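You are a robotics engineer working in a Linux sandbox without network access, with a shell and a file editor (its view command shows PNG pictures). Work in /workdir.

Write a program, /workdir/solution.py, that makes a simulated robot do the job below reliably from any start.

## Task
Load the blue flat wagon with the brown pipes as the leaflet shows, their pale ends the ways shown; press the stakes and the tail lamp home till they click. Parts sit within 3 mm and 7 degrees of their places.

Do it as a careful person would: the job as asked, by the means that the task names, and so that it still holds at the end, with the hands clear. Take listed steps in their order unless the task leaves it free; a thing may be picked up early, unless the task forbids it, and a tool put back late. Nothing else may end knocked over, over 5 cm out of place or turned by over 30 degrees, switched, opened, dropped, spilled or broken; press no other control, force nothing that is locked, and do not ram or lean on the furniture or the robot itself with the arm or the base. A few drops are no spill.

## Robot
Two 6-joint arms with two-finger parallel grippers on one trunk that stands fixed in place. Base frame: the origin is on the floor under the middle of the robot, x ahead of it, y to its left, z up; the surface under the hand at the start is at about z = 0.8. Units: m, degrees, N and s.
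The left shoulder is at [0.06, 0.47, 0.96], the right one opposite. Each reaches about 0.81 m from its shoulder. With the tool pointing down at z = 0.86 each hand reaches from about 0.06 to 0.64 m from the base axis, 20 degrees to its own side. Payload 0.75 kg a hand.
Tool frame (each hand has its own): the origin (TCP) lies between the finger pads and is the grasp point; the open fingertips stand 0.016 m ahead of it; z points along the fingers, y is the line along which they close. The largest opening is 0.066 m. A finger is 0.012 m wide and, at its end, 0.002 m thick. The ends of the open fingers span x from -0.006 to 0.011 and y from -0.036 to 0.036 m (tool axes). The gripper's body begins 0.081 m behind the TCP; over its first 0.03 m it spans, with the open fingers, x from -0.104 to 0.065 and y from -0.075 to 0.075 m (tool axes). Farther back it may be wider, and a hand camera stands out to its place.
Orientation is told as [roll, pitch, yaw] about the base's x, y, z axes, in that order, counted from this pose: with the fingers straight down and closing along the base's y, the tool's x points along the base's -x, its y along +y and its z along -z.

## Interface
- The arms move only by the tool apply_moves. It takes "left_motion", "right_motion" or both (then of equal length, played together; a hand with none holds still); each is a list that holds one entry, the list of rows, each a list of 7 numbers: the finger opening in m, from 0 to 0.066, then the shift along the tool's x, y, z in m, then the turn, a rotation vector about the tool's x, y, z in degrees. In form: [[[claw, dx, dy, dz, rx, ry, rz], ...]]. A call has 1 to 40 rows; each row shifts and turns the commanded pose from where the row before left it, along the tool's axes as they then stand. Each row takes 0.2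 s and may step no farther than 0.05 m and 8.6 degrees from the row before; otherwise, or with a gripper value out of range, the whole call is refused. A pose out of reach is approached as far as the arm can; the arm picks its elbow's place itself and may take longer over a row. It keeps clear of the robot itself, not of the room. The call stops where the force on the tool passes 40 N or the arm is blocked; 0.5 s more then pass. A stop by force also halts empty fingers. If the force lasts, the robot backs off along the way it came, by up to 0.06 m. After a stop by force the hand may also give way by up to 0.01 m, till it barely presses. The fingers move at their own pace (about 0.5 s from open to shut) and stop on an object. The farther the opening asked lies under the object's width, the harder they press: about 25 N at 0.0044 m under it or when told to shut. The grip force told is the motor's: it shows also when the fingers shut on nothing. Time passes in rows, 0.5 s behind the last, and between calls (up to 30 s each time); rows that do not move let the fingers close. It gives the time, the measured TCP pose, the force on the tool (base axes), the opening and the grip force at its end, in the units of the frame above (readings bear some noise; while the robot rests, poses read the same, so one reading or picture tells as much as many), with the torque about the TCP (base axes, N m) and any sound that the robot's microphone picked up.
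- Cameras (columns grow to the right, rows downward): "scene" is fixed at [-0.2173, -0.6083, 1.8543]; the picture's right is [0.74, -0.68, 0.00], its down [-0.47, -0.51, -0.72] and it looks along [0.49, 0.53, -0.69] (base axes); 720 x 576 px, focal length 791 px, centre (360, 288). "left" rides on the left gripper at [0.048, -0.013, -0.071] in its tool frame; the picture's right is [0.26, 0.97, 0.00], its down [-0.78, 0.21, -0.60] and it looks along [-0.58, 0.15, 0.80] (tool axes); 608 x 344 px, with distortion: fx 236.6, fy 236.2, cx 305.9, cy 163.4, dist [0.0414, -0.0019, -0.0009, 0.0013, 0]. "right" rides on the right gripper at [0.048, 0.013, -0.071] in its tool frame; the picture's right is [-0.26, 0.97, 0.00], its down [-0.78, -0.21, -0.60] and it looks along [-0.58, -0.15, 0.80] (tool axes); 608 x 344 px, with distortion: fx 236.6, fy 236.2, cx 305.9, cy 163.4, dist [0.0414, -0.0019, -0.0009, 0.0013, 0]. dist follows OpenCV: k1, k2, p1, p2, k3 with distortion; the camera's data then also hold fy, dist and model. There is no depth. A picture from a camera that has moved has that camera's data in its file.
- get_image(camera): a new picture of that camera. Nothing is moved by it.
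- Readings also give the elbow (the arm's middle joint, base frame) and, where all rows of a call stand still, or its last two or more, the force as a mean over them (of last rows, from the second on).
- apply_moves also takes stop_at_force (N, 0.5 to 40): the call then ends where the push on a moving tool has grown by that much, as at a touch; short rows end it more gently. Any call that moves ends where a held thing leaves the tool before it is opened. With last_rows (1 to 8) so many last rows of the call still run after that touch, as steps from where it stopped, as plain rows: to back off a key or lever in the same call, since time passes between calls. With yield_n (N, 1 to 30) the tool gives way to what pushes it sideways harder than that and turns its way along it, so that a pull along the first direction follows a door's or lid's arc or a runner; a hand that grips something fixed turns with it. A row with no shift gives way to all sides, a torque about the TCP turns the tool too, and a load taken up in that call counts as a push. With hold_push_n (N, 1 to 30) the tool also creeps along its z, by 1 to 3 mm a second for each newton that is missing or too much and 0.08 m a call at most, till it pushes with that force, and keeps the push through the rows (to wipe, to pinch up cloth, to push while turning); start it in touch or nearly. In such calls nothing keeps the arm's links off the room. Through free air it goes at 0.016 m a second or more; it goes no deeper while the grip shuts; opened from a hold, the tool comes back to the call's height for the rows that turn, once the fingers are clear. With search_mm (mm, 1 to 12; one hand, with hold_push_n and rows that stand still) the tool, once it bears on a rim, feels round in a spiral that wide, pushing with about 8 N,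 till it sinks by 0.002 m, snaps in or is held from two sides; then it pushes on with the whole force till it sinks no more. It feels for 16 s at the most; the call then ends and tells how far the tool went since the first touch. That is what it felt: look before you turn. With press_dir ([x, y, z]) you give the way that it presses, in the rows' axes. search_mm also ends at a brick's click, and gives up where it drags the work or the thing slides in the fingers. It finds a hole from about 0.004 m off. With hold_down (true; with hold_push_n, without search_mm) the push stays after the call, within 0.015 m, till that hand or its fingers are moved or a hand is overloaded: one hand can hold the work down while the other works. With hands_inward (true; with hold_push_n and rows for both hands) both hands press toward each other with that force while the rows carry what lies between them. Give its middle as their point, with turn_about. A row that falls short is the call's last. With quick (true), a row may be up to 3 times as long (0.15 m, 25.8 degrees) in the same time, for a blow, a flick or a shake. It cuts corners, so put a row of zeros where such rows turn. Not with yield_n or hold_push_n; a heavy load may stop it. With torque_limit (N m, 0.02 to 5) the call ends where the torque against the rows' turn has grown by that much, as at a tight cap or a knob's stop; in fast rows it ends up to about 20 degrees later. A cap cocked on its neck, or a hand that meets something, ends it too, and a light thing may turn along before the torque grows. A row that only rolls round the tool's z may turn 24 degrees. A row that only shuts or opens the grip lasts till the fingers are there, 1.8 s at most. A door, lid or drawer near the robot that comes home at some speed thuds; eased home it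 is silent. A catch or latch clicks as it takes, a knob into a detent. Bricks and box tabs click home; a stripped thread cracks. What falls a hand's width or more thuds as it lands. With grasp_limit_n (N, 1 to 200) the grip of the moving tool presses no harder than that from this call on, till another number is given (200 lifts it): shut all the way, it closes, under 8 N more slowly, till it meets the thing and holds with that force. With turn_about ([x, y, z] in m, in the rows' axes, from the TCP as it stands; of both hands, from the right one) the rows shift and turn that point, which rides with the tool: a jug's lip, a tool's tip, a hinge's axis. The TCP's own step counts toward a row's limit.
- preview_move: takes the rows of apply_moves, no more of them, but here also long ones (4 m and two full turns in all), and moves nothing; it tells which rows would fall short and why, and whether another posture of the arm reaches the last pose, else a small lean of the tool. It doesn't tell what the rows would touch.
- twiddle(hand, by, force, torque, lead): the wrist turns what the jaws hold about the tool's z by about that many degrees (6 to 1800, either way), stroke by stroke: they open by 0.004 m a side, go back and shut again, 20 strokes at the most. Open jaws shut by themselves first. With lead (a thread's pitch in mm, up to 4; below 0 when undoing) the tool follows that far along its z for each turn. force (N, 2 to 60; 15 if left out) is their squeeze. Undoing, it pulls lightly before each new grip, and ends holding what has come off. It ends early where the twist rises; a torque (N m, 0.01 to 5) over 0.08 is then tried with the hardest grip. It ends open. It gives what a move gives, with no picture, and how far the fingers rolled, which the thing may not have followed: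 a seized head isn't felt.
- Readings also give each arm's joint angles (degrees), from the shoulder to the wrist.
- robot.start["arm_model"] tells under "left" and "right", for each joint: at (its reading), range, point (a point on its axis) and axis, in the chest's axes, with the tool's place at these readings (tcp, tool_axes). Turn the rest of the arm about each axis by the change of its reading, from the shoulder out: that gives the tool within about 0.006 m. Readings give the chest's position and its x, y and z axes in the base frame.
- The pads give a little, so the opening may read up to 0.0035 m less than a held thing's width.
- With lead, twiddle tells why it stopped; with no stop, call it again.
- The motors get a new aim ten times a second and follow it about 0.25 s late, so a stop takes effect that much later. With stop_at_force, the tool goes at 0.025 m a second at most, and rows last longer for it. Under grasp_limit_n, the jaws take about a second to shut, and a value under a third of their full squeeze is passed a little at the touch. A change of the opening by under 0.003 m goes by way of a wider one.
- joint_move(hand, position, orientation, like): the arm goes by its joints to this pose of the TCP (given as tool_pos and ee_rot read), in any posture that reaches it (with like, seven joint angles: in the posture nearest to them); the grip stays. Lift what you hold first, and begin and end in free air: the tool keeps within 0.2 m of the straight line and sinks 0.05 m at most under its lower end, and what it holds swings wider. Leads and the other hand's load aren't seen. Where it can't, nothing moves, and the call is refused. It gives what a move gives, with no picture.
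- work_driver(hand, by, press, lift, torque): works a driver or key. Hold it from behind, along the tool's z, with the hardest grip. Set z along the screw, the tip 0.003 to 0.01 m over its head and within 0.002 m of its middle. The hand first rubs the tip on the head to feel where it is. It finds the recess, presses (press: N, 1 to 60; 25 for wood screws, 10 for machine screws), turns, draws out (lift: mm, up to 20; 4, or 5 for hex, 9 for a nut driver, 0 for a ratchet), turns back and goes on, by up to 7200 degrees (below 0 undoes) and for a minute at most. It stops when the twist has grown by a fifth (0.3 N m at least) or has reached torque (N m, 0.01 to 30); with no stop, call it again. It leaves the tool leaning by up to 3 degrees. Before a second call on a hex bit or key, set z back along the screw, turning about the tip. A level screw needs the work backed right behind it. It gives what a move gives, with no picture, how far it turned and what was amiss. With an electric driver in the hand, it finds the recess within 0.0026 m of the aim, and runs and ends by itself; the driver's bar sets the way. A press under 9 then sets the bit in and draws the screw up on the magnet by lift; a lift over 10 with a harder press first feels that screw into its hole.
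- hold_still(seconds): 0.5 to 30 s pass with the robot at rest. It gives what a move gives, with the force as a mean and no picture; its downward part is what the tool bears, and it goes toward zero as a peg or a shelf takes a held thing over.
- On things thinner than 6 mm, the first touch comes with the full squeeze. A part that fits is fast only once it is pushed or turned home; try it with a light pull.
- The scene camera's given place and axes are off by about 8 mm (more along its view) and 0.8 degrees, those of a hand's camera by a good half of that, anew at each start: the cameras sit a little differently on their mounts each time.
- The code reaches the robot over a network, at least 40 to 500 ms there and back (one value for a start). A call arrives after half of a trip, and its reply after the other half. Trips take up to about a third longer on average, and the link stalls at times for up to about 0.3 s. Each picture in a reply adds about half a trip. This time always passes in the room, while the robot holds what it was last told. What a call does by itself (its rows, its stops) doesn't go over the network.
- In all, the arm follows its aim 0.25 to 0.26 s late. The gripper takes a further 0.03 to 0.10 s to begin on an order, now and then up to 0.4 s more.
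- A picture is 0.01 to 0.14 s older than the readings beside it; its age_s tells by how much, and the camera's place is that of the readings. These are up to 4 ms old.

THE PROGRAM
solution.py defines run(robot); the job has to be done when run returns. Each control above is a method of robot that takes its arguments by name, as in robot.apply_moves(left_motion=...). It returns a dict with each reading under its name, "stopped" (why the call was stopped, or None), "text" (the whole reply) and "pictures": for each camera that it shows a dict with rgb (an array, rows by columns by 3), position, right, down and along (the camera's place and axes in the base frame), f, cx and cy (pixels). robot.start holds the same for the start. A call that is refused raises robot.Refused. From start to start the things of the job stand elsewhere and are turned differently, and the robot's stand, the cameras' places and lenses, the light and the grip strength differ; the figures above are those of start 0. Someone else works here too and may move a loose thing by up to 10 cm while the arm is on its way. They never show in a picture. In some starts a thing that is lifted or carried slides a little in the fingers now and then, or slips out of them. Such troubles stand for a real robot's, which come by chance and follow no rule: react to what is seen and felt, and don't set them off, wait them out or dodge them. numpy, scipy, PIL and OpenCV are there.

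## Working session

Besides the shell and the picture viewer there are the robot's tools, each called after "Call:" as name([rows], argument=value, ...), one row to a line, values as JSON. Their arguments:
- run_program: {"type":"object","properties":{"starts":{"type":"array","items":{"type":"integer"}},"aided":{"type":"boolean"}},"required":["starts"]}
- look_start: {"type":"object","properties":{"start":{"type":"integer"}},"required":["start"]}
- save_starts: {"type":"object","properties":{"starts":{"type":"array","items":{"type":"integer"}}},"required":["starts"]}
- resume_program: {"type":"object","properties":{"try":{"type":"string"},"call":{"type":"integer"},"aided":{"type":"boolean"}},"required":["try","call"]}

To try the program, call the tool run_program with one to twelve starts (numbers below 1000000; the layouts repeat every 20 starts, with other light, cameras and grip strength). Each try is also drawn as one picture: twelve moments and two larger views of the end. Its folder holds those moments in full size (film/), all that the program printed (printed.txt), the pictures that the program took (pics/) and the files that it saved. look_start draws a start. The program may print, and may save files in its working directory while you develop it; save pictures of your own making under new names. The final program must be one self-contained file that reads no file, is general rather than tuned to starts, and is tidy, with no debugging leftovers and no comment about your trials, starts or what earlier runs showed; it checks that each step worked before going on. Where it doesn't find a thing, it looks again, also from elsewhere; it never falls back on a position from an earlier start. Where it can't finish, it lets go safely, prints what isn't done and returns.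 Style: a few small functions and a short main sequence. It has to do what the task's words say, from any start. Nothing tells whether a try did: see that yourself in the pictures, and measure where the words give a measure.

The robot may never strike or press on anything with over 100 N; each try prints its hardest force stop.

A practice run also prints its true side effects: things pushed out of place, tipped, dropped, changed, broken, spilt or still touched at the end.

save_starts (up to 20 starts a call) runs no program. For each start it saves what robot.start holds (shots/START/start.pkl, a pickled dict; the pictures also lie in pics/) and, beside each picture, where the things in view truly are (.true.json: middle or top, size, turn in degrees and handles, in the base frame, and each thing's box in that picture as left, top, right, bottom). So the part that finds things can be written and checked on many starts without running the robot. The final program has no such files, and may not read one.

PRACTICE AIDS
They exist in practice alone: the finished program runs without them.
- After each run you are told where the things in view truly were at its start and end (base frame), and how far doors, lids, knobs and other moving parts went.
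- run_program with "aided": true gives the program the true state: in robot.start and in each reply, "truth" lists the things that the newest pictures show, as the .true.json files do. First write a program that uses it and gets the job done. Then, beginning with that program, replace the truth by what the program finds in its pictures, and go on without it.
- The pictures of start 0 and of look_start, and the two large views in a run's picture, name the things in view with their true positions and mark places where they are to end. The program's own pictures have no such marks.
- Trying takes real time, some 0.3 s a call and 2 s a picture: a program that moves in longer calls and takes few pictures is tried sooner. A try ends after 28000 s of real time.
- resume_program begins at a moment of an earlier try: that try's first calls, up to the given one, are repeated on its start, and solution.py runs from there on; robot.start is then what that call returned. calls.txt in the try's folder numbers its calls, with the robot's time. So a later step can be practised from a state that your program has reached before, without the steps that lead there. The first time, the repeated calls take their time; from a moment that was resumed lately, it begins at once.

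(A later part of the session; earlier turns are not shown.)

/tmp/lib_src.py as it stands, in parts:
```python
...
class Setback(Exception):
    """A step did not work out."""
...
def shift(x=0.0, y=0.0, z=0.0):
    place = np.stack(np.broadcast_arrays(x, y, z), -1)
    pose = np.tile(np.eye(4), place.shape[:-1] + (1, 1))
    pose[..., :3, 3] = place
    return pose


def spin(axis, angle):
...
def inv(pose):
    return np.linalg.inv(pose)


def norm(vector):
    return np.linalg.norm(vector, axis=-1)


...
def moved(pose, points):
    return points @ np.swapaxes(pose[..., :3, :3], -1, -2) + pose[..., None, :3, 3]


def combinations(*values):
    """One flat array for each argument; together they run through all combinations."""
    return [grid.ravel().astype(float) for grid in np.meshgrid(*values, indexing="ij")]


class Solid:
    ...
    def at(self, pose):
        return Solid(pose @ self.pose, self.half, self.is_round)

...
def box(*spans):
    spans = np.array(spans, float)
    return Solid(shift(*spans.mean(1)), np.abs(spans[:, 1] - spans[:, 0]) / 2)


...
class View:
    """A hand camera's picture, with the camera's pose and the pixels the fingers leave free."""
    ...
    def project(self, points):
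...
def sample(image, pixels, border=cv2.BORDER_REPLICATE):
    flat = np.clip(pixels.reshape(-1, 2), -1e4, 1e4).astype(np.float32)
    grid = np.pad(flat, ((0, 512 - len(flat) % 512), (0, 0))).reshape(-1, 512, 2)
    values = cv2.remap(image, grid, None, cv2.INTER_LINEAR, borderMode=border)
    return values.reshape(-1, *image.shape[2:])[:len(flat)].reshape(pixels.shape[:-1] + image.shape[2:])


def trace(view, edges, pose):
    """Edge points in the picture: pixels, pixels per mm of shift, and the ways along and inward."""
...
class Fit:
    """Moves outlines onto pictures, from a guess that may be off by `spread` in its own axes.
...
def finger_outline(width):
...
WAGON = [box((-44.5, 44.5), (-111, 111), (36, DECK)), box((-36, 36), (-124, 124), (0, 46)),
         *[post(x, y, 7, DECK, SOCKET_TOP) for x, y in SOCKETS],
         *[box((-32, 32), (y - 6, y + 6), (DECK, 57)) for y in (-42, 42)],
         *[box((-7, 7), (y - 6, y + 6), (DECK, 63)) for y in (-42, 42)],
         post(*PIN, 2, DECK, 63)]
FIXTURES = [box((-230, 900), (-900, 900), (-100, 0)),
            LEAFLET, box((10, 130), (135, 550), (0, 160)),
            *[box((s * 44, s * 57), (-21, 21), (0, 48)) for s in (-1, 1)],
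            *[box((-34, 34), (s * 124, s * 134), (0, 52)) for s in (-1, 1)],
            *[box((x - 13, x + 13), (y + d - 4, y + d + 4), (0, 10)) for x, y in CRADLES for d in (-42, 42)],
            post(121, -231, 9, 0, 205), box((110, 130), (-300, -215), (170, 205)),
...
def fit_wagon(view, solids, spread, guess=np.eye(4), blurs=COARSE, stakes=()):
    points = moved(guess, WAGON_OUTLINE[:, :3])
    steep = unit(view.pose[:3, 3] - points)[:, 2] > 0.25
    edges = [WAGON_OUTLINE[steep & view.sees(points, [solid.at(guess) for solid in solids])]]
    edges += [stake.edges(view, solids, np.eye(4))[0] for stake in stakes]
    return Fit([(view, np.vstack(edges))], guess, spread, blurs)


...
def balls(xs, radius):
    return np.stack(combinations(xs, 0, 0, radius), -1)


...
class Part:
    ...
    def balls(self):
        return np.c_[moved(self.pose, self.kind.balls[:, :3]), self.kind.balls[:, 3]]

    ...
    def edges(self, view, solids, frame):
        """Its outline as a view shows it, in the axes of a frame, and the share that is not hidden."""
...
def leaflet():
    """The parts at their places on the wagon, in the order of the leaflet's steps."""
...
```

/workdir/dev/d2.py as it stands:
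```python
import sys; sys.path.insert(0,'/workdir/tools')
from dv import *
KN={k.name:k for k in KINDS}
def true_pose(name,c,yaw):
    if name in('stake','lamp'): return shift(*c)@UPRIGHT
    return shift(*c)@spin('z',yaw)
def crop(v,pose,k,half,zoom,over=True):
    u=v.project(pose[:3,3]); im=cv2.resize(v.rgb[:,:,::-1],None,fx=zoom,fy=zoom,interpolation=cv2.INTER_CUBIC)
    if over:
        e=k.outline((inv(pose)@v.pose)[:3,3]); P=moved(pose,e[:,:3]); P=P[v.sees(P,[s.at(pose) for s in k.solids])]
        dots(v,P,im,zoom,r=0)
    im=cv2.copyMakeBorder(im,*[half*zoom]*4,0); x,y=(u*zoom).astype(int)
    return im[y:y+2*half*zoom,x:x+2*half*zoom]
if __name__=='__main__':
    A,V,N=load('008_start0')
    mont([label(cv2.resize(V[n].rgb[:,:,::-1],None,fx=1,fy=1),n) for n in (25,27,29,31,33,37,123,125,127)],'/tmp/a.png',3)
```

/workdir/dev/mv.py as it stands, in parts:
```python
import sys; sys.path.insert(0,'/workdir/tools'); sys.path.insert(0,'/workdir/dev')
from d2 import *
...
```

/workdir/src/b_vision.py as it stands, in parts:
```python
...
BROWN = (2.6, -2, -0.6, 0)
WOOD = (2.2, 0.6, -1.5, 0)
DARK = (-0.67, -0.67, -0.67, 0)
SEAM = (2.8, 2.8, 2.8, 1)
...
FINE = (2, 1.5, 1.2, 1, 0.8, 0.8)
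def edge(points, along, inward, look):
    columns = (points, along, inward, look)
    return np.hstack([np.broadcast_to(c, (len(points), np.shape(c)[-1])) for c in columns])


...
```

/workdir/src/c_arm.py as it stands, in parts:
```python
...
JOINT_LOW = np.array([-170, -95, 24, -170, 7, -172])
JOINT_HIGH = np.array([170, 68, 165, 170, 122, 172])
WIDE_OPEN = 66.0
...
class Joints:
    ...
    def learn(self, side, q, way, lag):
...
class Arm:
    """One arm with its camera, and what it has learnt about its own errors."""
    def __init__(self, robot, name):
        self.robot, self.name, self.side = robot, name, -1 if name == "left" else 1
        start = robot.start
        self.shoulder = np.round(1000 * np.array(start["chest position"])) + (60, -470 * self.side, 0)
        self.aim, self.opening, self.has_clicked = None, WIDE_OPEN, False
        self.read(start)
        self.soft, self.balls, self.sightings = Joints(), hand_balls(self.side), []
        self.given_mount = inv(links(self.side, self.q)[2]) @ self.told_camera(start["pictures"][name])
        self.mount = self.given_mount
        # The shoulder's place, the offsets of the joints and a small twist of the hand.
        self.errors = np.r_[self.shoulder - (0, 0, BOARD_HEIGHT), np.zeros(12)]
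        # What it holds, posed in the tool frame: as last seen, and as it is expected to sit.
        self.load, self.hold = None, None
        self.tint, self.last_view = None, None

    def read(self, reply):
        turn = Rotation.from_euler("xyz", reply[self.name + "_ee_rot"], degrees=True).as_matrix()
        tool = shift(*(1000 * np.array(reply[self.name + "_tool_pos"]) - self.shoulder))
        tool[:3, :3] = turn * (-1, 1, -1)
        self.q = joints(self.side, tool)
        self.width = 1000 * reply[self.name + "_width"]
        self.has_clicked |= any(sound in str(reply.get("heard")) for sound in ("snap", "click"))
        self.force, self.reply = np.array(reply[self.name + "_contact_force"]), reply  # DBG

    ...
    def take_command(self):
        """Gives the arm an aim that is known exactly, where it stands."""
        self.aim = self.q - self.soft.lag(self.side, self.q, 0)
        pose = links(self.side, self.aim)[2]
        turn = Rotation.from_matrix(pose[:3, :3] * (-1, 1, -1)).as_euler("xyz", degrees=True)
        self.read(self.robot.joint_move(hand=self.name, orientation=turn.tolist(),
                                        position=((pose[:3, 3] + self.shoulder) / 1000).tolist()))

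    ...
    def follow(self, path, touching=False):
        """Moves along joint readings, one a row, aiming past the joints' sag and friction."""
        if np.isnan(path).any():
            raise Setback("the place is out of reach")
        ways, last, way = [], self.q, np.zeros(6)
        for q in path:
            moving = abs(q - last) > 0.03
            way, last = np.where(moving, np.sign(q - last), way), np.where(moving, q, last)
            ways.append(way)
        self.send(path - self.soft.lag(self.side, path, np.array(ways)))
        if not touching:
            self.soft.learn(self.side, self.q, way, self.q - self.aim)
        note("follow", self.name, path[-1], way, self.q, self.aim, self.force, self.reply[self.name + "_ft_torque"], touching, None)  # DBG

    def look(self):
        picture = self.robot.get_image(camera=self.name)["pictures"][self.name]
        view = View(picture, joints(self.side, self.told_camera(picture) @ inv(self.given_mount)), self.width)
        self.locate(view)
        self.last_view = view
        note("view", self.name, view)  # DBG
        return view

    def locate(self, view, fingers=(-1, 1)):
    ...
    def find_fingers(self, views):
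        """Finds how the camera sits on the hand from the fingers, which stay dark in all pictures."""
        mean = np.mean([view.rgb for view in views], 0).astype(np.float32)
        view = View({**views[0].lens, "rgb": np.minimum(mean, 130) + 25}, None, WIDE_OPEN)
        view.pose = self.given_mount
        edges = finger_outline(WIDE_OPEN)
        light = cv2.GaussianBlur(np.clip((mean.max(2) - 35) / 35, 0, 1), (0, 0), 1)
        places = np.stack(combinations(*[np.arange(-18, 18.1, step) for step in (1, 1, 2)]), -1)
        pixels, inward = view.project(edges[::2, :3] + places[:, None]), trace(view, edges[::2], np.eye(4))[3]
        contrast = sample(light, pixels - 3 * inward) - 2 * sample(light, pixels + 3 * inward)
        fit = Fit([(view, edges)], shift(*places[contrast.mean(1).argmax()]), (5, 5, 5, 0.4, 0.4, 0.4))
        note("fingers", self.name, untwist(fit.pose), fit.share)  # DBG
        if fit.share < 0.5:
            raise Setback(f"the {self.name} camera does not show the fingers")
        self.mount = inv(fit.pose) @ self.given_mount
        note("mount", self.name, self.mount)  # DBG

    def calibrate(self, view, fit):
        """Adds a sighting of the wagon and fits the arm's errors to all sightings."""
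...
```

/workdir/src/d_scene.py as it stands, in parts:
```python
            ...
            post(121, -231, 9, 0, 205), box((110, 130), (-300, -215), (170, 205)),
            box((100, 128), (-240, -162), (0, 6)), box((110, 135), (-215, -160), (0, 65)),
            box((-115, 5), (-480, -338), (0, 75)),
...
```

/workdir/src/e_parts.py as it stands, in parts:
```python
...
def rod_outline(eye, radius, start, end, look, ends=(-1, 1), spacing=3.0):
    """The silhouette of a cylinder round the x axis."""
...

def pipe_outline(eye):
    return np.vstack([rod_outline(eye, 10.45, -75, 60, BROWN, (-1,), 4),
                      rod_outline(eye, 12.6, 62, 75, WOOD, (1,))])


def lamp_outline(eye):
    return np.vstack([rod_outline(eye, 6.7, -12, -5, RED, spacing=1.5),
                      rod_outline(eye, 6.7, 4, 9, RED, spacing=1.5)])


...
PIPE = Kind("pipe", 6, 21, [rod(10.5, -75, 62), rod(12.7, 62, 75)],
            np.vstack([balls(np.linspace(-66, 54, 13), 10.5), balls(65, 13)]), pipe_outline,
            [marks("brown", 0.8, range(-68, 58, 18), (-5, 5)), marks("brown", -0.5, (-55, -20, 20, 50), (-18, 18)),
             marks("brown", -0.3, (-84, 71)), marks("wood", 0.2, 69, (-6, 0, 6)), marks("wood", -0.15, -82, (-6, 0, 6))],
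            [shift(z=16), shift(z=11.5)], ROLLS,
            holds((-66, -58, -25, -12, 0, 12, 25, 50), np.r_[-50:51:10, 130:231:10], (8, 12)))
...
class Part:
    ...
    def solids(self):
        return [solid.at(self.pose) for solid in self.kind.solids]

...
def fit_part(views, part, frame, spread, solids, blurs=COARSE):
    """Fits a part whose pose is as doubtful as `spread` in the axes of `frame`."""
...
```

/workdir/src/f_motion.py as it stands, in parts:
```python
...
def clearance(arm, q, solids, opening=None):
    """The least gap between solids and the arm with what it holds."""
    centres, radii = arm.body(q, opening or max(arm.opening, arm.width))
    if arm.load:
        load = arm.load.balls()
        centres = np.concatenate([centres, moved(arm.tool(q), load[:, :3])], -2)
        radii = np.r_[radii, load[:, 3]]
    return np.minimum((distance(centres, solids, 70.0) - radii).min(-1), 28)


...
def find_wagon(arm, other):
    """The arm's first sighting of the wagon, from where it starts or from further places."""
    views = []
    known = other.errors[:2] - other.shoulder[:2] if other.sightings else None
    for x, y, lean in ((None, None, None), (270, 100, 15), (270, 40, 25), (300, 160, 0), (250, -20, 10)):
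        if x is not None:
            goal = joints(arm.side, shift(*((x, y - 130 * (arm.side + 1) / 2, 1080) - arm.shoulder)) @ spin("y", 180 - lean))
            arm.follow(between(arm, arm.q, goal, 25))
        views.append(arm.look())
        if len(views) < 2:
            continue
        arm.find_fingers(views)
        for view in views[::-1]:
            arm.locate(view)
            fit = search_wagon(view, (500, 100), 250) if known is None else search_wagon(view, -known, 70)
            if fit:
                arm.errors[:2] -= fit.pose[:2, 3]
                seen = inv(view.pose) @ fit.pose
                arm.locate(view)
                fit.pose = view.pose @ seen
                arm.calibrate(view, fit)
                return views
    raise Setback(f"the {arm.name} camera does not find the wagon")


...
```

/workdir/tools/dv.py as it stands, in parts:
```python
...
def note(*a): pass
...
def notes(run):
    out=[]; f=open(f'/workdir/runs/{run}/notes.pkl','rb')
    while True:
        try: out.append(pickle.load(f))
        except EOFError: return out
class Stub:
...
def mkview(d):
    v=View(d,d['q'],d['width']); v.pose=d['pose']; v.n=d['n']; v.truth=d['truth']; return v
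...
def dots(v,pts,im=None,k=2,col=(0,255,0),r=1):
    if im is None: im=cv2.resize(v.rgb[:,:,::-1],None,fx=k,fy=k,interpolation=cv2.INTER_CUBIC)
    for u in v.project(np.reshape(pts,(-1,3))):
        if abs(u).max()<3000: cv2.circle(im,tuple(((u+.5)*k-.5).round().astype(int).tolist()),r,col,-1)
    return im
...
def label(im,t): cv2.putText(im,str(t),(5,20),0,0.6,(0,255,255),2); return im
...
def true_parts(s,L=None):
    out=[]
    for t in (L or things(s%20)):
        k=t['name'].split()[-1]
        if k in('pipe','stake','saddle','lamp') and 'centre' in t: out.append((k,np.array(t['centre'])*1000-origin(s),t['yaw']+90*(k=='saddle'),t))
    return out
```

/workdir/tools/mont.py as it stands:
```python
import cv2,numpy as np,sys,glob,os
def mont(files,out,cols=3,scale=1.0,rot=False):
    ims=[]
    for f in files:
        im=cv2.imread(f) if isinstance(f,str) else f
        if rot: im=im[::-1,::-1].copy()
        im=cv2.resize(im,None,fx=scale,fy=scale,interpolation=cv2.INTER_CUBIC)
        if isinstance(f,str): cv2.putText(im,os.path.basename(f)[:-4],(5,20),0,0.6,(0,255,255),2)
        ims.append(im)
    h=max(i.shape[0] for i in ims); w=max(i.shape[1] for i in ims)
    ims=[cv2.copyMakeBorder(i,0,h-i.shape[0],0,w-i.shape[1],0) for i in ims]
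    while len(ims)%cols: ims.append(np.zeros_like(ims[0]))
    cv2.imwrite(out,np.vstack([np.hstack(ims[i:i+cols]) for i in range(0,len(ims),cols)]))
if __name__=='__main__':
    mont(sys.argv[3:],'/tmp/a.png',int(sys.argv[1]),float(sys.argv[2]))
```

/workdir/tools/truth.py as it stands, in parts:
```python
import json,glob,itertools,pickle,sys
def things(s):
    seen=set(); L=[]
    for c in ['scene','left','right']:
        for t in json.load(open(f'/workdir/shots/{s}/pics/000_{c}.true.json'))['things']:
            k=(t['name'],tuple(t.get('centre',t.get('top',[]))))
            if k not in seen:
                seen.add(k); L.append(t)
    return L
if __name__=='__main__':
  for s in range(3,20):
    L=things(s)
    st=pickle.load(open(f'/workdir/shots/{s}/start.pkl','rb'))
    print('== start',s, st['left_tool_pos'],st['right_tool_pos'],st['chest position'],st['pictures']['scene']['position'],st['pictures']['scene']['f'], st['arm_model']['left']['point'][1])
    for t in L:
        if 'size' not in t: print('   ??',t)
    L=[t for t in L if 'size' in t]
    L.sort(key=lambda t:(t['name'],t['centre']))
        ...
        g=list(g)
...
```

```bash
cd /workdir; python - <<'E'
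import re
def sub(f,a,b):
    s=open('src/'+f).read(); assert s.count(a)==1,(f,a,s.count(a)); open('src/'+f,'w').write(s.replace(a,b))
sub('c_arm.py','JOINT_HIGH = np.array([170, 68, 165, 170, 122, 172])','JOINT_HIGH = np.array([80, 68, 148, 170, 122, 172])')
sub('c_arm.py','''        self.load, self.hold = None, None
''','''        self.load, self.hold = None, None
        # What hangs on the load, posed in the tool frame.
        self.catch = None
''')
sub('c_arm.py','''        self.width = 1000 * reply[self.name + "_width"]
''','''        self.width, self.posture = 1000 * reply[self.name + "_width"], reply[self.name + "_joint angles"]
''')
sub('c_arm.py','''        self.read(self.robot.joint_move(hand=self.name, orientation=turn.tolist(),
''','''        self.read(self.robot.joint_move(hand=self.name, orientation=turn.tolist(), like=list(self.posture),
''')
sub('c_arm.py','''        if not touching:
            self.soft.learn(self.side, self.q, way, self.q - self.aim)
        note("follow", self.name, path[-1], way, self.q, self.aim, self.force, self.reply[self.name + "_ft_torque"], touching, None)  # DBG
''','''        note("follow", self.name, path[-1], way, self.q, self.aim, self.force, self.reply[self.name + "_ft_torque"], touching, None)  # DBG
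        if not touching:
            astray = abs(self.q - path[-1]).max()
            self.soft.learn(self.side, self.q, way, self.q - self.aim)
            if astray > 3:
                note("astray", self.name, self.q - path[-1], self.force)  # DBG
                self.take_command()
            if astray > 7:
                raise Setback(f"the {self.name} arm did not get where it was sent")
''')
sub('c_arm.py','''combinations(*[np.arange(-18, 18.1, step) for step in (1, 1, 2)])''','''combinations(*[np.arange(-22, 22.1)] * 2, np.arange(-32, 32.1, 2))''')
sub('c_arm.py','''        if fit.share < 0.5:
            raise Setback(f"the {self.name} camera does not show the fingers")
        self.mount = inv(fit.pose) @ self.given_mount
        note("mount", self.name, self.mount)  # DBG
''','''        self.mount = inv(fit.pose) @ self.given_mount
        note("mount", self.name, self.mount)  # DBG
        return fit.share > 0.5
''')
sub('f_motion.py','''        if len(views) < 2:
            continue
        arm.find_fingers(views)
''','''        if len(views) < 2 or not arm.find_fingers(views):
            continue
''')
sub('f_motion.py','''    if arm.load:
        load = arm.load.balls()
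''','''    for load in [part.balls() for part in (arm.load, arm.catch) if part]:
''')
sub('d_scene.py','box((110, 135), (-215, -160), (0, 65))','box((108, 138), (-222, -156), (0, 66))')
E
cat > /tmp/f.py <<'E'
import sys; sys.path.insert(0,'/workdir/tools')
from dv import *
import dv
dv.__dict__['note']=lambda k,*a: k=='fingers' and print(a[1].round(1),round(a[2],2),end=' ')
for run in sorted(glob.glob('/workdir/runs/01[34]*')):
    run=run.split('/')[-1]; s=int(run.split('start')[1]); N=notes(run); print(run[-2:],end=' ')
    for h in('left','right'):
        V=[mkview(r[2]) for r in N if r[0]=='view' and r[1]==h][:2]
        if len(V)<2: continue
        a=Arm(Stub(s),h); t=time.time(); a.find_fingers(V)
    print(round(time.time()-t,1))
E
python /tmp/f.py; python -c "
import pickle;s=pickle.load(open('/workdir/shots/0/start.pkl','rb'));print([k for k in s if 'joint' in k],s['left_joint angles'])"
```

```text
20 [ 1.9 -1.4  1.2  0.4  0.   0. ] 0.76 [-1.3  2.1 -2.7  0.   0.1 -0.2] 0.76 0.4
21 [ 3.6 -3.9 -4.1  0.   0.1  0.1] 0.76 [ 0.2 -0.4 -9.6  0.2 -0.4 -0.2] 0.76 0.8
22 [-0.2 -0.3  0.9  0.   0.1 -0.3] 0.76 [ 1.8  0.4  6.7  0.2 -0.1  0. ] 0.72 0.3
23 [-2.  -5.  -3.1  0.1 -0.1  0.5] 0.75 [ -1.7  -2.8 -22.3   0.1  -0.2  -0.2] 0.38 0.3
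24 [ 4.9 -4.  -4.2  0.2  0.2 -0.8] 0.52 0.7
26 [-2.6 -2.5  3.8 -0.3 -0.1  0.2] 0.75 [-5.5 -1.8  8.7  0.2  0.3 -0.2] 0.76 0.3
29 [-0.3 -2.1  1.7  0.3 -0.1  0.7] 0.76 [ 3.8  1.2 -0.7  0.1 -0.   0. ] 0.76 0.5
31 [ 5.2  4.  -5.1 -0.4 -0.1  0.2] 0.76 [-1.6 -3.9  0.2 -0.  -0.1  0. ] 0.75 0.3
32 [-1.3  0.8  4.4  0.1 -0.   0.3] 0.76 [-11.8  -4.7  -0.7  -0.2  -0.2   0.4] 0.76 0.3
33 [-3.5  2.7 -3.2  0.  -0.2 -0.3] 0.76 [-7.  -2.7  5.9  0.   0.  -0.3] 0.76 0.5
20 [ 1.9 -1.4  1.2  0.4  0.   0. ] 0.75 [-1.3  2.1 -2.7  0.   0.1 -0.2] 0.76 0.3
21 [ 3.6 -3.9 -4.1  0.   0.1  0.1] 0.76 [ 0.2 -0.4 -9.6  0.2 -0.4 -0.2] 0.76 0.3
26 [-2.7 -2.5  3.8 -0.3 -0.1  0.2] 0.75 [-5.5 -1.8  8.6  0.2  0.3 -0.2] 0.76 0.3
30 [-2.5 -1.4 -3.2  0.3 -0.3  0.4] 0.75 [-3.   3.4 -1.6 -0.3  0.   0.1] 0.76 0.3
['left_joint angles', 'right_joint angles'] [60.0, 12.2, 0.0, 73.4, 0.0, 95.8, 59.6]
```

```bash
cd /workdir; grep fingers runs/013_start2[34]/log.txt | grep -v SETB | cut -c1-120; cat > /tmp/f.py <<'E'
import sys; sys.path.insert(0,'/workdir/tools')
from dv import *
ims=[]
for run,h in (('013_start23','right'),('013_start24','left')):
    s=int(run.split('start')[1]); N=notes(run)
    V=[mkview(r[2]) for r in N if r[0]=='view' and r[1]==h][:2]
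    a=Arm(Stub(s),h); a.find_fingers(V)
    v=V[0]; v.pose=a.mount; v.rgb=np.uint8(np.mean([w.rgb for w in V],0)); ims.append(dots(v,finger_outline(66)[:,:3],k=1,r=0))
mont(ims,'/tmp/a.png',2)
E
python /tmp/f.py
```

```text
runs/013_start23/log.txt:6 8 fingers left [-2.00 -4.62 -2.99 0.09 -0.09 0.46] 0.75
runs/013_start23/log.txt:40 110 fingers right [1.83 -4.30 1.50 0.13 -0.10 0.21] 0.74
runs/013_start24/log.txt:6 8 fingers left [-1.81 -0.88 -21.43 -0.20 0.05 0.10] 0.38
```

View /tmp/a.png

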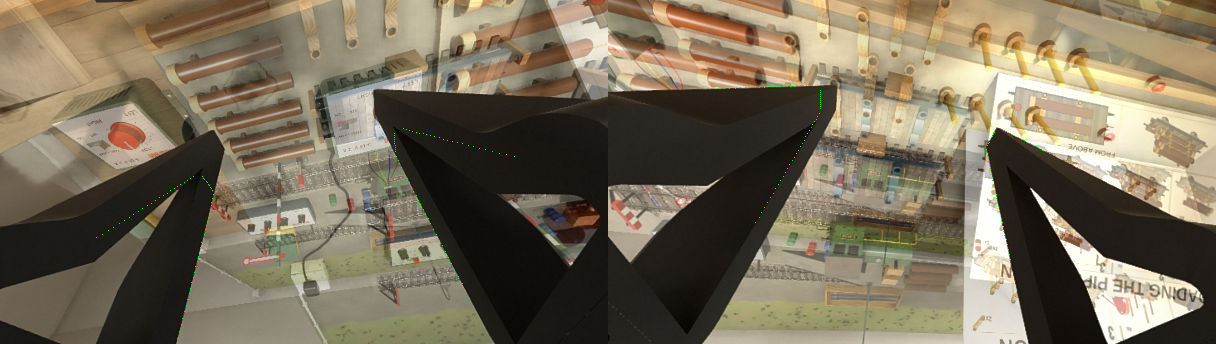

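```bash
cd /workdir; cat > /tmp/ed.py <<'E'
def sub(f,a,b):
    s=open('/workdir/src/'+f).read(); assert s.count(a)==1,(f,a[:60],s.count(a)); open('/workdir/src/'+f,'w').write(s.replace(a,b))
def cut(f,a,b,new):
    """replace from the start of a up to (not including) b"""
    s=open('/workdir/src/'+f).read(); assert s.count(a)==1,(f,a,s.count(a)); i=s.index(a); j=s.index(b,i+1) if b else len(s); open('/workdir/src/'+f,'w').write(s[:i]+new+s[j:])
E
cp /tmp/ed.py tools/ed.py; python - <<'E'
import sys; sys.path.insert(0,'/workdir/tools')
from ed import *
cut('c_arm.py','        light = cv2.GaussianBlur(np.clip((mean.max(2)','        note("fingers"','''        light = cv2.GaussianBlur(np.minimum(mean.max(2), 110), (0, 0), 1)
        places = np.stack(combinations(*[np.arange(-20, 20.1, step) for step in (1, 1, 2)]), -1)
        pixels, inward = view.project(edges[::2, :3] + places[:, None]), trace(view, edges[::2], np.eye(4))[3]
        contrast = (sample(light, pixels - 3 * inward) - sample(light, pixels + 3 * inward)).mean(1)
        fit = max((Fit([(view, edges)], shift(*place), (5, 5, 5, 0.4, 0.4, 0.4))
                   for place in places[np.argsort(-contrast)[:8]]), key=lambda fit: fit.share)
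''')
sub('c_arm.py','return fit.share > 0.5','return fit.share > 0.62')
E
cat > /tmp/f.py <<'E'
import sys; sys.path.insert(0,'/workdir/tools')
from dv import *
import dv
R=[]
dv.__dict__['note']=lambda k,*a: k=='fingers' and R.append((a[1][:3].round(1),round(a[2],2)))
for run in sorted(glob.glob('/workdir/runs/01[0-4]*')):
    run=run.split('/')[-1]; s=int(run.split('start')[1]); N=notes(run)
    for h in('left','right'):
        V=[mkview(r[2]) for r in N if r[0]=='view' and r[1]==h][:2]
        if len(V)<2: continue
        a=Arm(Stub(s),h); a.find_fingers(V)
        if R[-1][1]<0.72 or s in(23,24): print(run,h,R[-1])
print(len(R)); R.clear()
for s in range(20):
    for h in('left','right'):
        a=Arm(Stub(s),h); a.find_fingers([View(Stub(s).start['pictures'][h],a.q,66)])
print(sorted(float(r[1]) for r in R)[:8], np.abs([r[0] for r in R]).max(0))
E
python /tmp/f.py
```

```text
013_start23 left (array([-2. , -5. , -3.1]), np.float64(0.75))
013_start23 right (array([ 2.5, -3.6,  1.5]), np.float64(0.74))
013_start24 left (array([ 2.5, -0.3,  3.3]), np.float64(0.76))
37
[0.68, 0.69, 0.7, 0.7, 0.71, 0.71, 0.71, 0.71] [ 8.3  8.  11.9]
```

```bash
cd /workdir; python - <<'E'
import sys; sys.path.insert(0,'/workdir/tools')
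from ed import *
sub('b_vision.py','DARK = (','PALE = (-2, 2.2, 0.2, 0)\nDARK = (')
cut('e_parts.py','def pipe_outline','def lamp_outline','''def pipe_outline(eye):
    out = spin("x", np.degrees(np.arctan2(eye[2], eye[1])) + np.arange(-56, 57, 8))[:, :3, 1]
    return np.vstack([rod_outline(eye, 10.45, -75, 60, BROWN, (-1,), 4),
                      rod_outline(eye, 12.6, 62, 75, WOOD, (1,)),
                      edge(62 * X + (10.45 if eye[0] < 62 else 12.6) * out, np.cross(X, out), X, PALE)])


''')
E
cat > dev/q1.py <<'E'
import sys; sys.path.insert(0,'/workdir/tools'); sys.path.insert(0,'/workdir/dev')
from d2 import *
# all views that show a pipe on the wagon: axial scan against truth
def scan(view,part,solids,starts=range(-24,25,6)):
    fits=[fit_part([view],Part(PIPE,shift(y=d)@part.pose),shift(y=d)@shift(*part.pose[:3,3]),(1,3,1,1,1,1),solids,FINE) for d in starts]
    return fits
ims=[]
for run in sys.argv[1].split(','):
    run=run.replace('s','_start'); s=int(run.split('start')[1]); A,V,N=load(run); steps=leaflet(); o=[]; tag=''
    ins=set()
    for r in N:
        if r[0]=='view': n=r[2]['n']
        if r[0]=='inhand': ins.add(n)
    for n,v in V.items():
        if n in ins: continue
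        T=[(k,c+(0,1.3,0),y) for k,c,y,t in true_parts(s,v.truth) if abs(c[0])<50 and abs(c[1])<100 and c[2]>55]
        P=[Part(KN[k],true_pose(k,c,y)) for k,c,y in T]; pipes=[p for p in P if p.kind is PIPE]
        if not pipes: continue
        top=max(pipes,key=lambda p:p.pose[2,3]-0.1*p.pose[0,3]); solids=FIXTURES+WAGON+[x for p in P if p is not top for x in p.solids()]
        home=min((h for h in steps if h.kind is PIPE),key=lambda h:norm((h.pose-top.pose)[:3,3]))
        E,seen=home.edges(v,solids,np.eye(4)); nb=(E[:,10]==2.2).sum()
        if seen<0.2: continue
        W=fit_wagon(v,solids+home.solids(),(1,1,1,.3,.3,.3),blurs=FINE,stakes=[p for p in steps[:4]])
        F=scan(v,Part(PIPE,W.pose@home.pose),[x.at(W.pose) for x in solids]); f=max(F,key=lambda f:f.support); sup=sorted(g.support for g in F if abs(g.pose[1,3]-f.pose[1,3])>2)
        e=(inv(W.pose)@f.pose-top.pose)[:3,3]
        o.append('%d:b%d e%.1f(%.1f,%.1f) m%.0f w%.0f'%(n,nb,e[1],e[0],e[2],f.support-sup[-1],W.support))
    print(run[-2:],' | '.join(o))
E
python dev/q1.py 013s22,013s29,013s31,013s33 | cut -c1-900
```

```text
22 177:b15 e-1.3(-0.6,0.4) m16 w222 | 200:b15 e-5.0(-0.3,0.5) m1 w318 | 204:b15 e-2.6(-0.6,3.5) m7 w295 | 222:b15 e1.1(-0.4,1.0) m19 w230 | 226:b15 e1.0(-0.4,1.1) m11 w140 | 244:b0 e0.9(-0.3,0.7) m4 w148 | 248:b15 e1.0(0.1,1.7) m18 w67 | 269:b15 e0.5(-1.0,0.8) m21 w186 | 273:b0 e-26.5(0.2,-0.4) m0 w103 | 292:b0 e-27.5(-0.3,0.5) m2 w126 | 323:b10 e-3.3(-1.1,-0.3) m1 w156 | 327:b0 e-7.2(-0.9,0.5) m1 w183 | 346:b9 e0.5(-1.2,1.6) m18 w125 | 350:b15 e1.0(-1.3,2.6) m22 w211 | 371:b15 e-0.8(-0.7,0.3) m14 w87 | 375:b0 e-0.6(-0.3,0.9) m0 w158 | 389:b2 e19.8(1.1,2.6) m1 w117 | 410:b15 e-6.0(-0.9,-0.3) m1 w83 | 414:b15 e-2.7(-0.5,0.2) m16 w79 | 433:b15 e-4.0(0.6,-0.5) m2 w66 | 438:b15 e0.0(-0.6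,0.2) m0 w114 | 451:b9 e23.7(1.0,0.7) m3 w83 | 479:b15 e-6.5(0.3,-0.2) m1 w109 | 499:b12 e0.1(-0.6,1.2) m7 w133 | 533:b5 e-3.5(-2.9,-0.3) m0 w127
29 211:b15 e-6.2(0.4,-0.4) m0 w201 | 235:b15 e0.7(0.4,1.0) m1 w290 | 239:b13 e0.4(-0.2,0.5) m12 w130 | 256:b15 e0.4(0.7,-0.1) m20 w281 | 260:b15 e-0.2(-0.1,-0.4) m4 w158 | 270:b10 e0.6(0.7,-0.1) m1 w109 | 272:b15 e-0.1(0.1,-0.7) m16 w103 | 274:b7 e0.3(-0.2,0.4) m13 w95 | 277:b8 e1.1(0.0,-0.5) m0 w4 | 281:b15 e0.4(-0.4,-0.1) m20 w248 | 283:b15 e0.4(0.1,0.2) m11 w228 | 285:b7 e0.1(0.2,0.6) m12 w115 | 287:b15 e-0.2(0.8,0.2) m12 w248 | 291:b15 e-0.0(0.5,-0.0) m17 w232 | 311:b0 e0.7(0.6,0.6) m4 w158 | 316:b15 e-0.1(1.0,1.6) m18 w91 | 334:b0 e-0.2(1.1,-0.5) m6 w146 | 362:b8 e4.8(0.6,-0.6) m1 w184 | 367:b0 e-0.5(0.4,0.4) m6 w171 | 384:b0 e-1.1(0.7,-0.2) m7 w148 | 388:b0 e-12.6(-0.2,2.3) m1 w100 | 409:b8 e-0.1(-0.1,0.8) m17 w167 | 413:b0 e0.1(-0.2,2.0) m3 w128 | 433:b15 e-0.5(0.2,0.3) m16 w88 | 502:b0 e4.7(-1.4,0.5) m0 w25 | 565:b1 e16.7(-1.9,0.9) m0 w11 | 629:b0 e-26.3(-2.1,0.3) m0 w95 | 638:b0
31 195:b0 e1.0(0.8,0.0) m5 w280 | 220:b13 e-18.9(-0.2,0.4) m1 w291 | 224:b9 e-2.2(-0.5,1.5) m3 w274 | 241:b10 e-3.2(-0.4,0.3) m3 w271 | 245:b15 e-0.6(-0.9,2.4) m8 w143 | 266:b8 e0.1(-0.5,-0.5) m14 w185 | 270:b0 e0.5(-0.7,1.0) m5 w167 | 275:b15 e-0.2(-0.8,0.3) m19 w75 | 281:b0 e-0.5(-0.6,1.4) m8 w175 | 300:b0 e-1.4(0.3,0.2) m5 w151 | 321:b0 e-1.2(-0.7,0.1) m5 w162 | 344:b15 e-0.1(-0.2,0.6) m11 w234 | 348:b15 e0.2(0.0,0.4) m10 w227 | 365:b15 e0.2(-0.7,0.4) m13 w186 | 411:b0 e-9.2(0.2,-0.6) m2 w175 | 415:b0 e-18.4(0.4,-0.2) m1 w177 | 432:b0 e-2.4(0.5,-0.8) m1 w184 | 436:b15 e0.6(-1.6,1.3) m19 w145 | 454:b11 e-0.6(-1.4,-0.3) m10 w93 | 458:b15 e-0.4(-1.8,-0.1) m21 w207 | 476:b15 e0.4(-0.2,1.3) m3 w75 | 481:b1 e-2.7(-0.0,2.5) m0 w203 | 496:b4 e12.3(-0.0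,1.9) m1 w119 | 521:b15 e-5.2(-0.1,0.5) m2 w80 | 525:b15 e-8.9(-0.4,-0.8) m1 w84 | 542:b15 e-4.3(-0.2,0.4) m0 w80 | 579:b15 e0.2(-0.4,0.5) m20 
33 247:b0 e0.5(-0.3,0.4) m7 w269 | 270:b15 e-4.5(-0.5,-0.1) m0 w273 | 274:b15 e1.8(-0.5,0.7) m7 w172 | 298:b15 e0.5(-0.7,-0.3) m22 w243 | 302:b15 e-0.1(-0.7,1.0) m13 w247 | 321:b0 e0.4(-0.3,-0.3) m5 w198 | 346:b15 e0.9(0.4,-0.4) m6 w178 | 351:b0 e-2.2(0.8,-0.2) m1 w135 | 368:b0 e-2.1(0.8,-0.2) m1 w131 | 392:b0 e-16.5(0.3,0.5) m3 w172 | 397:b15 e2.7(1.1,4.0) m4 w173 | 419:b12 e0.1(-0.9,1.2) m20 w146 | 423:b15 e0.3(-1.0,1.5) m17 w207 | 443:b15 e0.0(-0.8,0.3) m16 w93 | 467:b15 e-1.2(1.0,0.6) m4 w118 | 489:b4 e-24.1(1.1,-0.1) m2 w95 | 491:b8 e0.1(0.7,-0.5) m10 w97
```

```bash
cd /workdir; cat > /tmp/f.py <<'E'
import sys; sys.path.insert(0,'/workdir/tools'); sys.path.insert(0,'/workdir/dev')
from d2 import *
ims=[];C={}
for a in sys.argv[1:]:
    run,n=a.split(':'); n=int(n); run=run.replace('s','_start'); s=int(run.split('start')[1])
    if run not in C: C[run]=load(run)
    A,V,N=C[run]; v=V[n]
    T=[(k,c+(0,1.3,0),y) for k,c,y,t in true_parts(s,v.truth) if abs(c[0])<50 and abs(c[1])<100 and c[2]>55 and k=='pipe']
    k,c,y=max(T,key=lambda t:t[1][2]-0.1*t[1][0]); home=min((h for h in leaflet() if h.kind is PIPE),key=lambda h:norm(h.pose[:3,3]-c))
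    p=Part(PIPE,shift(*(c-home.pose[:3,3]))@home.pose); E,_=p.edges(v,WAGON,np.eye(4))
    im=dots(v,E[:,:3],k=3,r=0); u=v.project(moved(p.pose,np.array([[45.,0,0]]))[0]); x,y=int(np.clip(u[0],65,543)),int(np.clip(u[1],50,294))
    ims.append(label(im[3*(y-50):3*(y+50),3*(x-65):3*(x+65)].copy(),a+' %s'%(inv(p.pose)@v.pose)[:3,3].round()))
mont(ims,'/tmp/a.png',3)
E
python /tmp/f.py 013s22:200 013s22:410 013s22:222 013s31:521 013s33:270 013s29:211
```

```text
(no output)
```

View /tmp/a.png

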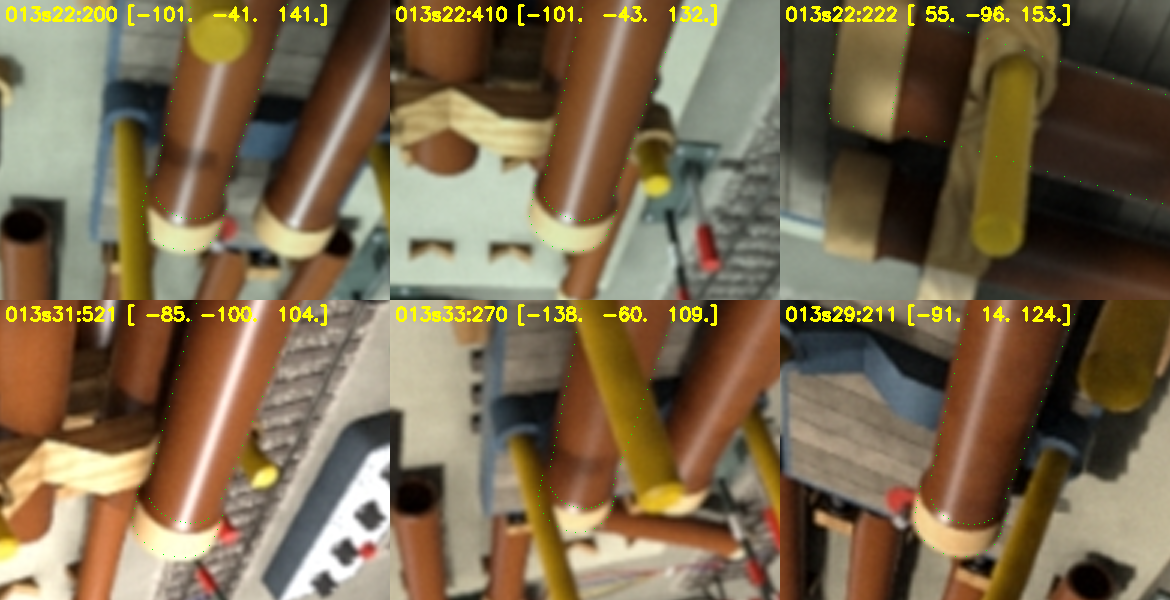

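```bash
cd /workdir; python - <<'E'
import sys; sys.path.insert(0,'/workdir/tools')
from ed import *
sub('e_parts.py','(10.45 if eye[0] < 62 else 12.6) * out','12.6 * out')
E
sed -i "s/o.append('%d:b%d.*/o.append((n,nb,e[1],f.support-sup[-1],W.support,(inv(home.pose)@v.pose)[0,3]))/; s/    print(run\[-2:\].*/    ALL+=[(s,*x) for x in o]/; s/^ims=\[\]/ALL=[]/" dev/q1.py; cat >> dev/q1.py <<'E'
ALL=np.array(ALL); good=ALL[:,2]>=10
print('boundary in view',good.sum(),'margin>=8',(good&(ALL[:,4]>=8)).sum()); m=ALL[:,4]>=8
for lo,hi in((-300,0),(0,62),(62,400)):
    k=m&(ALL[:,6]>=lo)&(ALL[:,6]<hi); print(lo,k.sum(),ALL[k,3].mean().round(2),ALL[k,3].std().round(2))
print(ALL[(good&~m)|(m&(abs(ALL[:,3])>1.6))].round(1))
E
python dev/q1.py 013s22,013s29,013s31,013s33,013s23,013s32
```

```text
boundary in view 77 margin>=8 47
-300 20 -0.13 0.83
0 18 0.02 0.6
62 15 -0.08 0.8
[[  22.   200.    15.    -3.     1.5  318.2 -100. ]
 [  22.   204.    15.    -0.3    6.2  295.   -93.8]
 [  22.   410.    15.    -3.8    1.2   83.  -104.7]
 [  22.   414.    15.    -1.9   18.5   78.5  -73.9]
 [  22.   438.    15.     0.     0.3  114.1  296.3]
 [  22.   479.    15.    -2.3    1.5  109.3 -101.6]
 [  22.   499.    11.     0.7    5.8  133.2  -17.4]
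 [  29.   211.    15.     1.3    0.1  201.2  -90.6]
 [  29.   235.    15.     0.5    1.8  289.7 -129.2]
 [  29.   260.    15.    -0.2    4.3  157.6  121.7]
 [  29.   270.    10.     0.6    1.4  108.8   79.5]
 [  31.   220.    10.   -19.3    1.1  290.9 -130.8]
 [  31.   245.    15.    -0.6    7.9  143.1  124.9]
 [  31.   476.    15.     0.1    2.    75.3   26.1]
 [  31.   521.    15.    -1.8   11.1   80.2  -93.5]
 [  31.   525.    15.    -3.9    0.5   84.3 -119.3]
 [  31.   542.    15.    -4.6    0.3   80.3 -116.9]
 [  31.   601.    10.     0.7    2.7  141.    -4. ]
 [  33.   270.    11.    -2.7    0.1  273.1 -138.5]
 [  33.   274.    15.     1.8    6.9  172.4  125.5]
 [  33.   346.    15.     1.5    6.7  178.  -190.5]
 [  33.   397.    15.    -2.3    0.   172.7 -114.6]
 [  33.   467.    15.    -1.5    3.6  117.8 -158.5]
 [  23.   194.    15.    -2.1    0.5  240.5  -94.4]
 [  23.   219.    15.    -1.1    5.8  357.2 -138.8]
 [  23.   405.    15.   -13.6    0.4   72.1  319.2]
 [  32.   275.    15.    -2.2    1.1  257.6  -79. ]
 [  32.   297.    14.    -0.1    6.4  398.7 -137.8]
 [  32.   551.    15.     3.1    6.2   91.   151.8]
 [  32.   555.    15.     2.9    0.1   66.9  327.3]
 [  32.   618.    15.    -1.1    5.4   82.9  238. ]
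 [  32.   622.    15.    -2.5    9.4   70.9  183.6]
 [  32.   627.    15.     6.3    0.1  175.6  331.3]]
```

```bash
cd /workdir; cat > /tmp/f.py <<'E'
import sys; sys.path.insert(0,'/workdir/tools')
from dv import *
R={}
for run in sorted(glob.glob('/workdir/runs/01[0-4]*')):
    run=run.split('/')[-1]; s=int(run.split('start')[1]); T=[]
    for r in notes(run):
        if r[0]=='view':
            n=r[2]['n']
            if r[2]['truth']: T=[t for t in T if all(norm(t[1]-u[1])>25 for u in true_parts(s,r[2]['truth']))]+true_parts(s,r[2]['truth'])
        if r[0]=='found' and n<700:
            d=min([norm((c-r[2])[:2]) for k,c,y,t in T if k==r[1]]+[99])
            R.setdefault((r[1],bool(d<8)),[]).append((s,n,*r[2][:2].round(),round(r[4],2),round(r[5],2),round(r[6],2)))
for k,v in sorted(R.items()):
    v=np.array(v); print(k,len(v),'score',np.percentile(v[:,4],(0,5,50,100)),'share',np.percentile(v[:,5],(0,5,50,100)))
    if not k[1]: print(v[np.argsort(-v[:,5])][:9].tolist())
    else: print(v[np.argsort(v[:,5]+v[:,4])][:3].tolist())
E
python /tmp/f.py
```

```text
('lamp', False) 4 score [0.8  0.8  0.89 1.02] share [0.17 0.17 0.36 0.61]
[[4.0, 56.0, -136.0, 359.0, 1.02, 0.61, 0.84], [3.0, 56.0, -129.0, 266.0, 0.97, 0.55, 0.84], [23.0, 518.0, -128.0, 258.0, 0.8, 0.17, 0.84], [23.0, 528.0, -128.0, 258.0, 0.8, 0.17, 0.84]]
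('lamp', True) 19 score [0.86 0.87 1.   1.07] share [0.49 0.51 0.59 0.66]
[[26.0, 56.0, -142.0, 285.0, 0.87, 0.51, 0.85], [22.0, 58.0, -152.0, 305.0, 0.88, 0.57, 0.85], [3.0, 56.0, -129.0, 267.0, 0.86, 0.62, 0.58]]
('pipe', False) 14 score [0.46 0.51 0.85 0.92] share [0.19 0.27 0.68 0.73]
[[3.0, 56.0, -115.0, -226.0, 0.84, 0.73, 0.9], [3.0, 56.0, -162.0, -225.0, 0.85, 0.7, 1.0], [4.0, 56.0, -22.0, -225.0, 0.89, 0.7, 1.0], [3.0, 56.0, 73.0, -226.0, 0.75, 0.7, 1.0], [4.0, 56.0, -69.0, -225.0, 0.92, 0.69, 0.9], [3.0, 56.0, 26.0, -226.0, 0.81, 0.69, 1.0], [3.0, 56.0, -68.0, -226.0, 0.78, 0.68, 0.7], [4.0, 56.0, 26.0, -226.0, 0.87, 0.68, 0.94], [4.0, 56.0, 72.0, -226.0, 0.86, 0.66, 0.95]]
('pipe', True) 101 score [0.68 0.75 0.83 0.95] share [0.57 0.64 0.69 0.75]
[[3.0, 56.0, 73.0, -227.0, 0.71, 0.67, 0.94], [26.0, 57.0, -116.0, -225.0, 0.75, 0.64, 0.9], [33.0, 58.0, 87.0, -249.0, 0.68, 0.72, 0.49]]
('saddle', False) 51 score [0.41 0.41 0.49 0.94] share [0.06 0.08 0.13 0.68]
[[3.0, 56.0, -96.0, 79.0, 0.89, 0.68, 1.0], [3.0, 56.0, -128.0, -15.0, 0.93, 0.65, 1.0], [3.0, 56.0, -128.0, -63.0, 0.93, 0.64, 1.0], [4.0, 56.0, -88.0, -59.0, 0.88, 0.62, 1.0], [21.0, 105.0, -198.0, 336.0, 0.51, 0.61, 0.22], [4.0, 56.0, -128.0, -15.0, 0.92, 0.6, 1.0], [4.0, 56.0, -128.0, -111.0, 0.94, 0.6, 1.0], [3.0, 56.0, -128.0, -111.0, 0.94, 0.58, 1.0], [4.0, 56.0, -128.0, 33.0, 0.9, 0.53, 1.0]]
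('saddle', True) 103 score [0.43 0.49 0.89 0.96] share [0.13 0.2  0.61 0.69]
[[20.0, 170.0, 66.0, -33.0, 0.47, 0.13, 0.67], [20.0, 170.0, 66.0, -33.0, 0.47, 0.13, 0.67], [20.0, 173.0, 66.0, -33.0, 0.47, 0.13, 0.67]]
('stake', False) 9 score [0.44 0.54 0.83 0.98] share [0.24 0.33 0.5  0.6 ]
[[3.0, 56.0, -142.0, 92.0, 0.93, 0.6, 1.0], [3.0, 56.0, -143.0, 229.0, 0.85, 0.56, 1.0], [3.0, 56.0, -142.0, 184.0, 0.77, 0.53, 1.0], [3.0, 56.0, -142.0, 138.0, 0.81, 0.52, 1.0], [4.0, 56.0, -143.0, 229.0, 0.98, 0.5, 1.0], [4.0, 56.0, -143.0, 92.0, 0.92, 0.48, 1.0], [4.0, 56.0, -142.0, 138.0, 0.83, 0.47, 1.0], [4.0, 56.0, -142.0, 184.0, 0.68, 0.47, 1.0], [3.0, 56.0, -136.0, 222.0, 0.44, 0.24, 0.47]]
('stake', True) 64 score [0.59 0.73 0.88 1.02] share [0.3  0.46 0.55 0.62]
[[22.0, 58.0, -143.0, 230.0, 0.59, 0.48, 1.0], [3.0, 56.0, -143.0, 228.0, 0.8, 0.3, 0.75], [26.0, 57.0, -142.0, 231.0, 0.73, 0.48, 1.0]]
```

```bash
cd /workdir; sed -i "s/01\[0-4\]/01[34]/" /tmp/f.py; sed -i "s/^for k,v in sorted(R.items()):/for k,v in [(k,R[k]) for k in (('saddle',False),('saddle',True))]:/; s/\[:9\]/[:14]/; s/\[:3\].tolist/[::2][:12].tolist/" /tmp/f.py; python /tmp/f.py | sed 's/\.0,/,/g'
```

```text
('saddle', False) 43 score [0.41 0.41 0.45 0.6 ] share [0.06 0.08 0.13 0.61]
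[[21, 105, -198, 336, 0.51, 0.61, 0.22], [20, 199, -202, 362, 0.56, 0.38, 0.69], [32, 125, -101, 254, 0.47, 0.33, 0.62], [26, 263, -112, -19, 0.58, 0.32, 0.47], [20, 187, -195, -13, 0.5, 0.28, 0.6], [32, 113, -189, -23, 0.46, 0.19, 0.65], [32, 113, -197, -116, 0.6, 0.19, 0.62], [20, 144, -198, -161, 0.5, 0.18, 0.68], [20, 144, -199, -110, 0.52, 0.17, 1.0], [21, 359, -142, 100, 0.43, 0.16, 1.0], [20, 144, -201, -25, 0.49, 0.15, 0.97], [21, 385, -147, -185, 0.5, 0.14, 0.99], [21, 382, -147, -185, 0.5, 0.14, 0.99], [21, 382, -147, -185, 0.5, 0.14, 0.99]]
('saddle', True) 91 score [0.43 0.47 0.89 0.96] share [0.13 0.17 0.61 0.69]
[[20, 156, 66, -33, 0.47, 0.13, 0.67], [20, 170, 66, -33, 0.47, 0.13, 0.67], [20, 173, 66, -33, 0.47, 0.13, 0.67], [21, 416, 97, -39, 0.62, 0.2, 0.58], [21, 382, 94, -44, 0.83, 0.26, 0.89], [21, 385, 94, -44, 0.83, 0.26, 0.89], [21, 427, 94, -45, 0.77, 0.32, 0.83], [21, 80, 91, -45, 0.84, 0.3, 1.0], [21, 93, 91, -45, 0.85, 0.33, 1.0], [20, 254, 109, 10, 0.88, 0.36, 1.0], [20, 282, 108, 10, 0.89, 0.35, 1.0], [20, 187, 108, 10, 0.89, 0.36, 1.0]]
```

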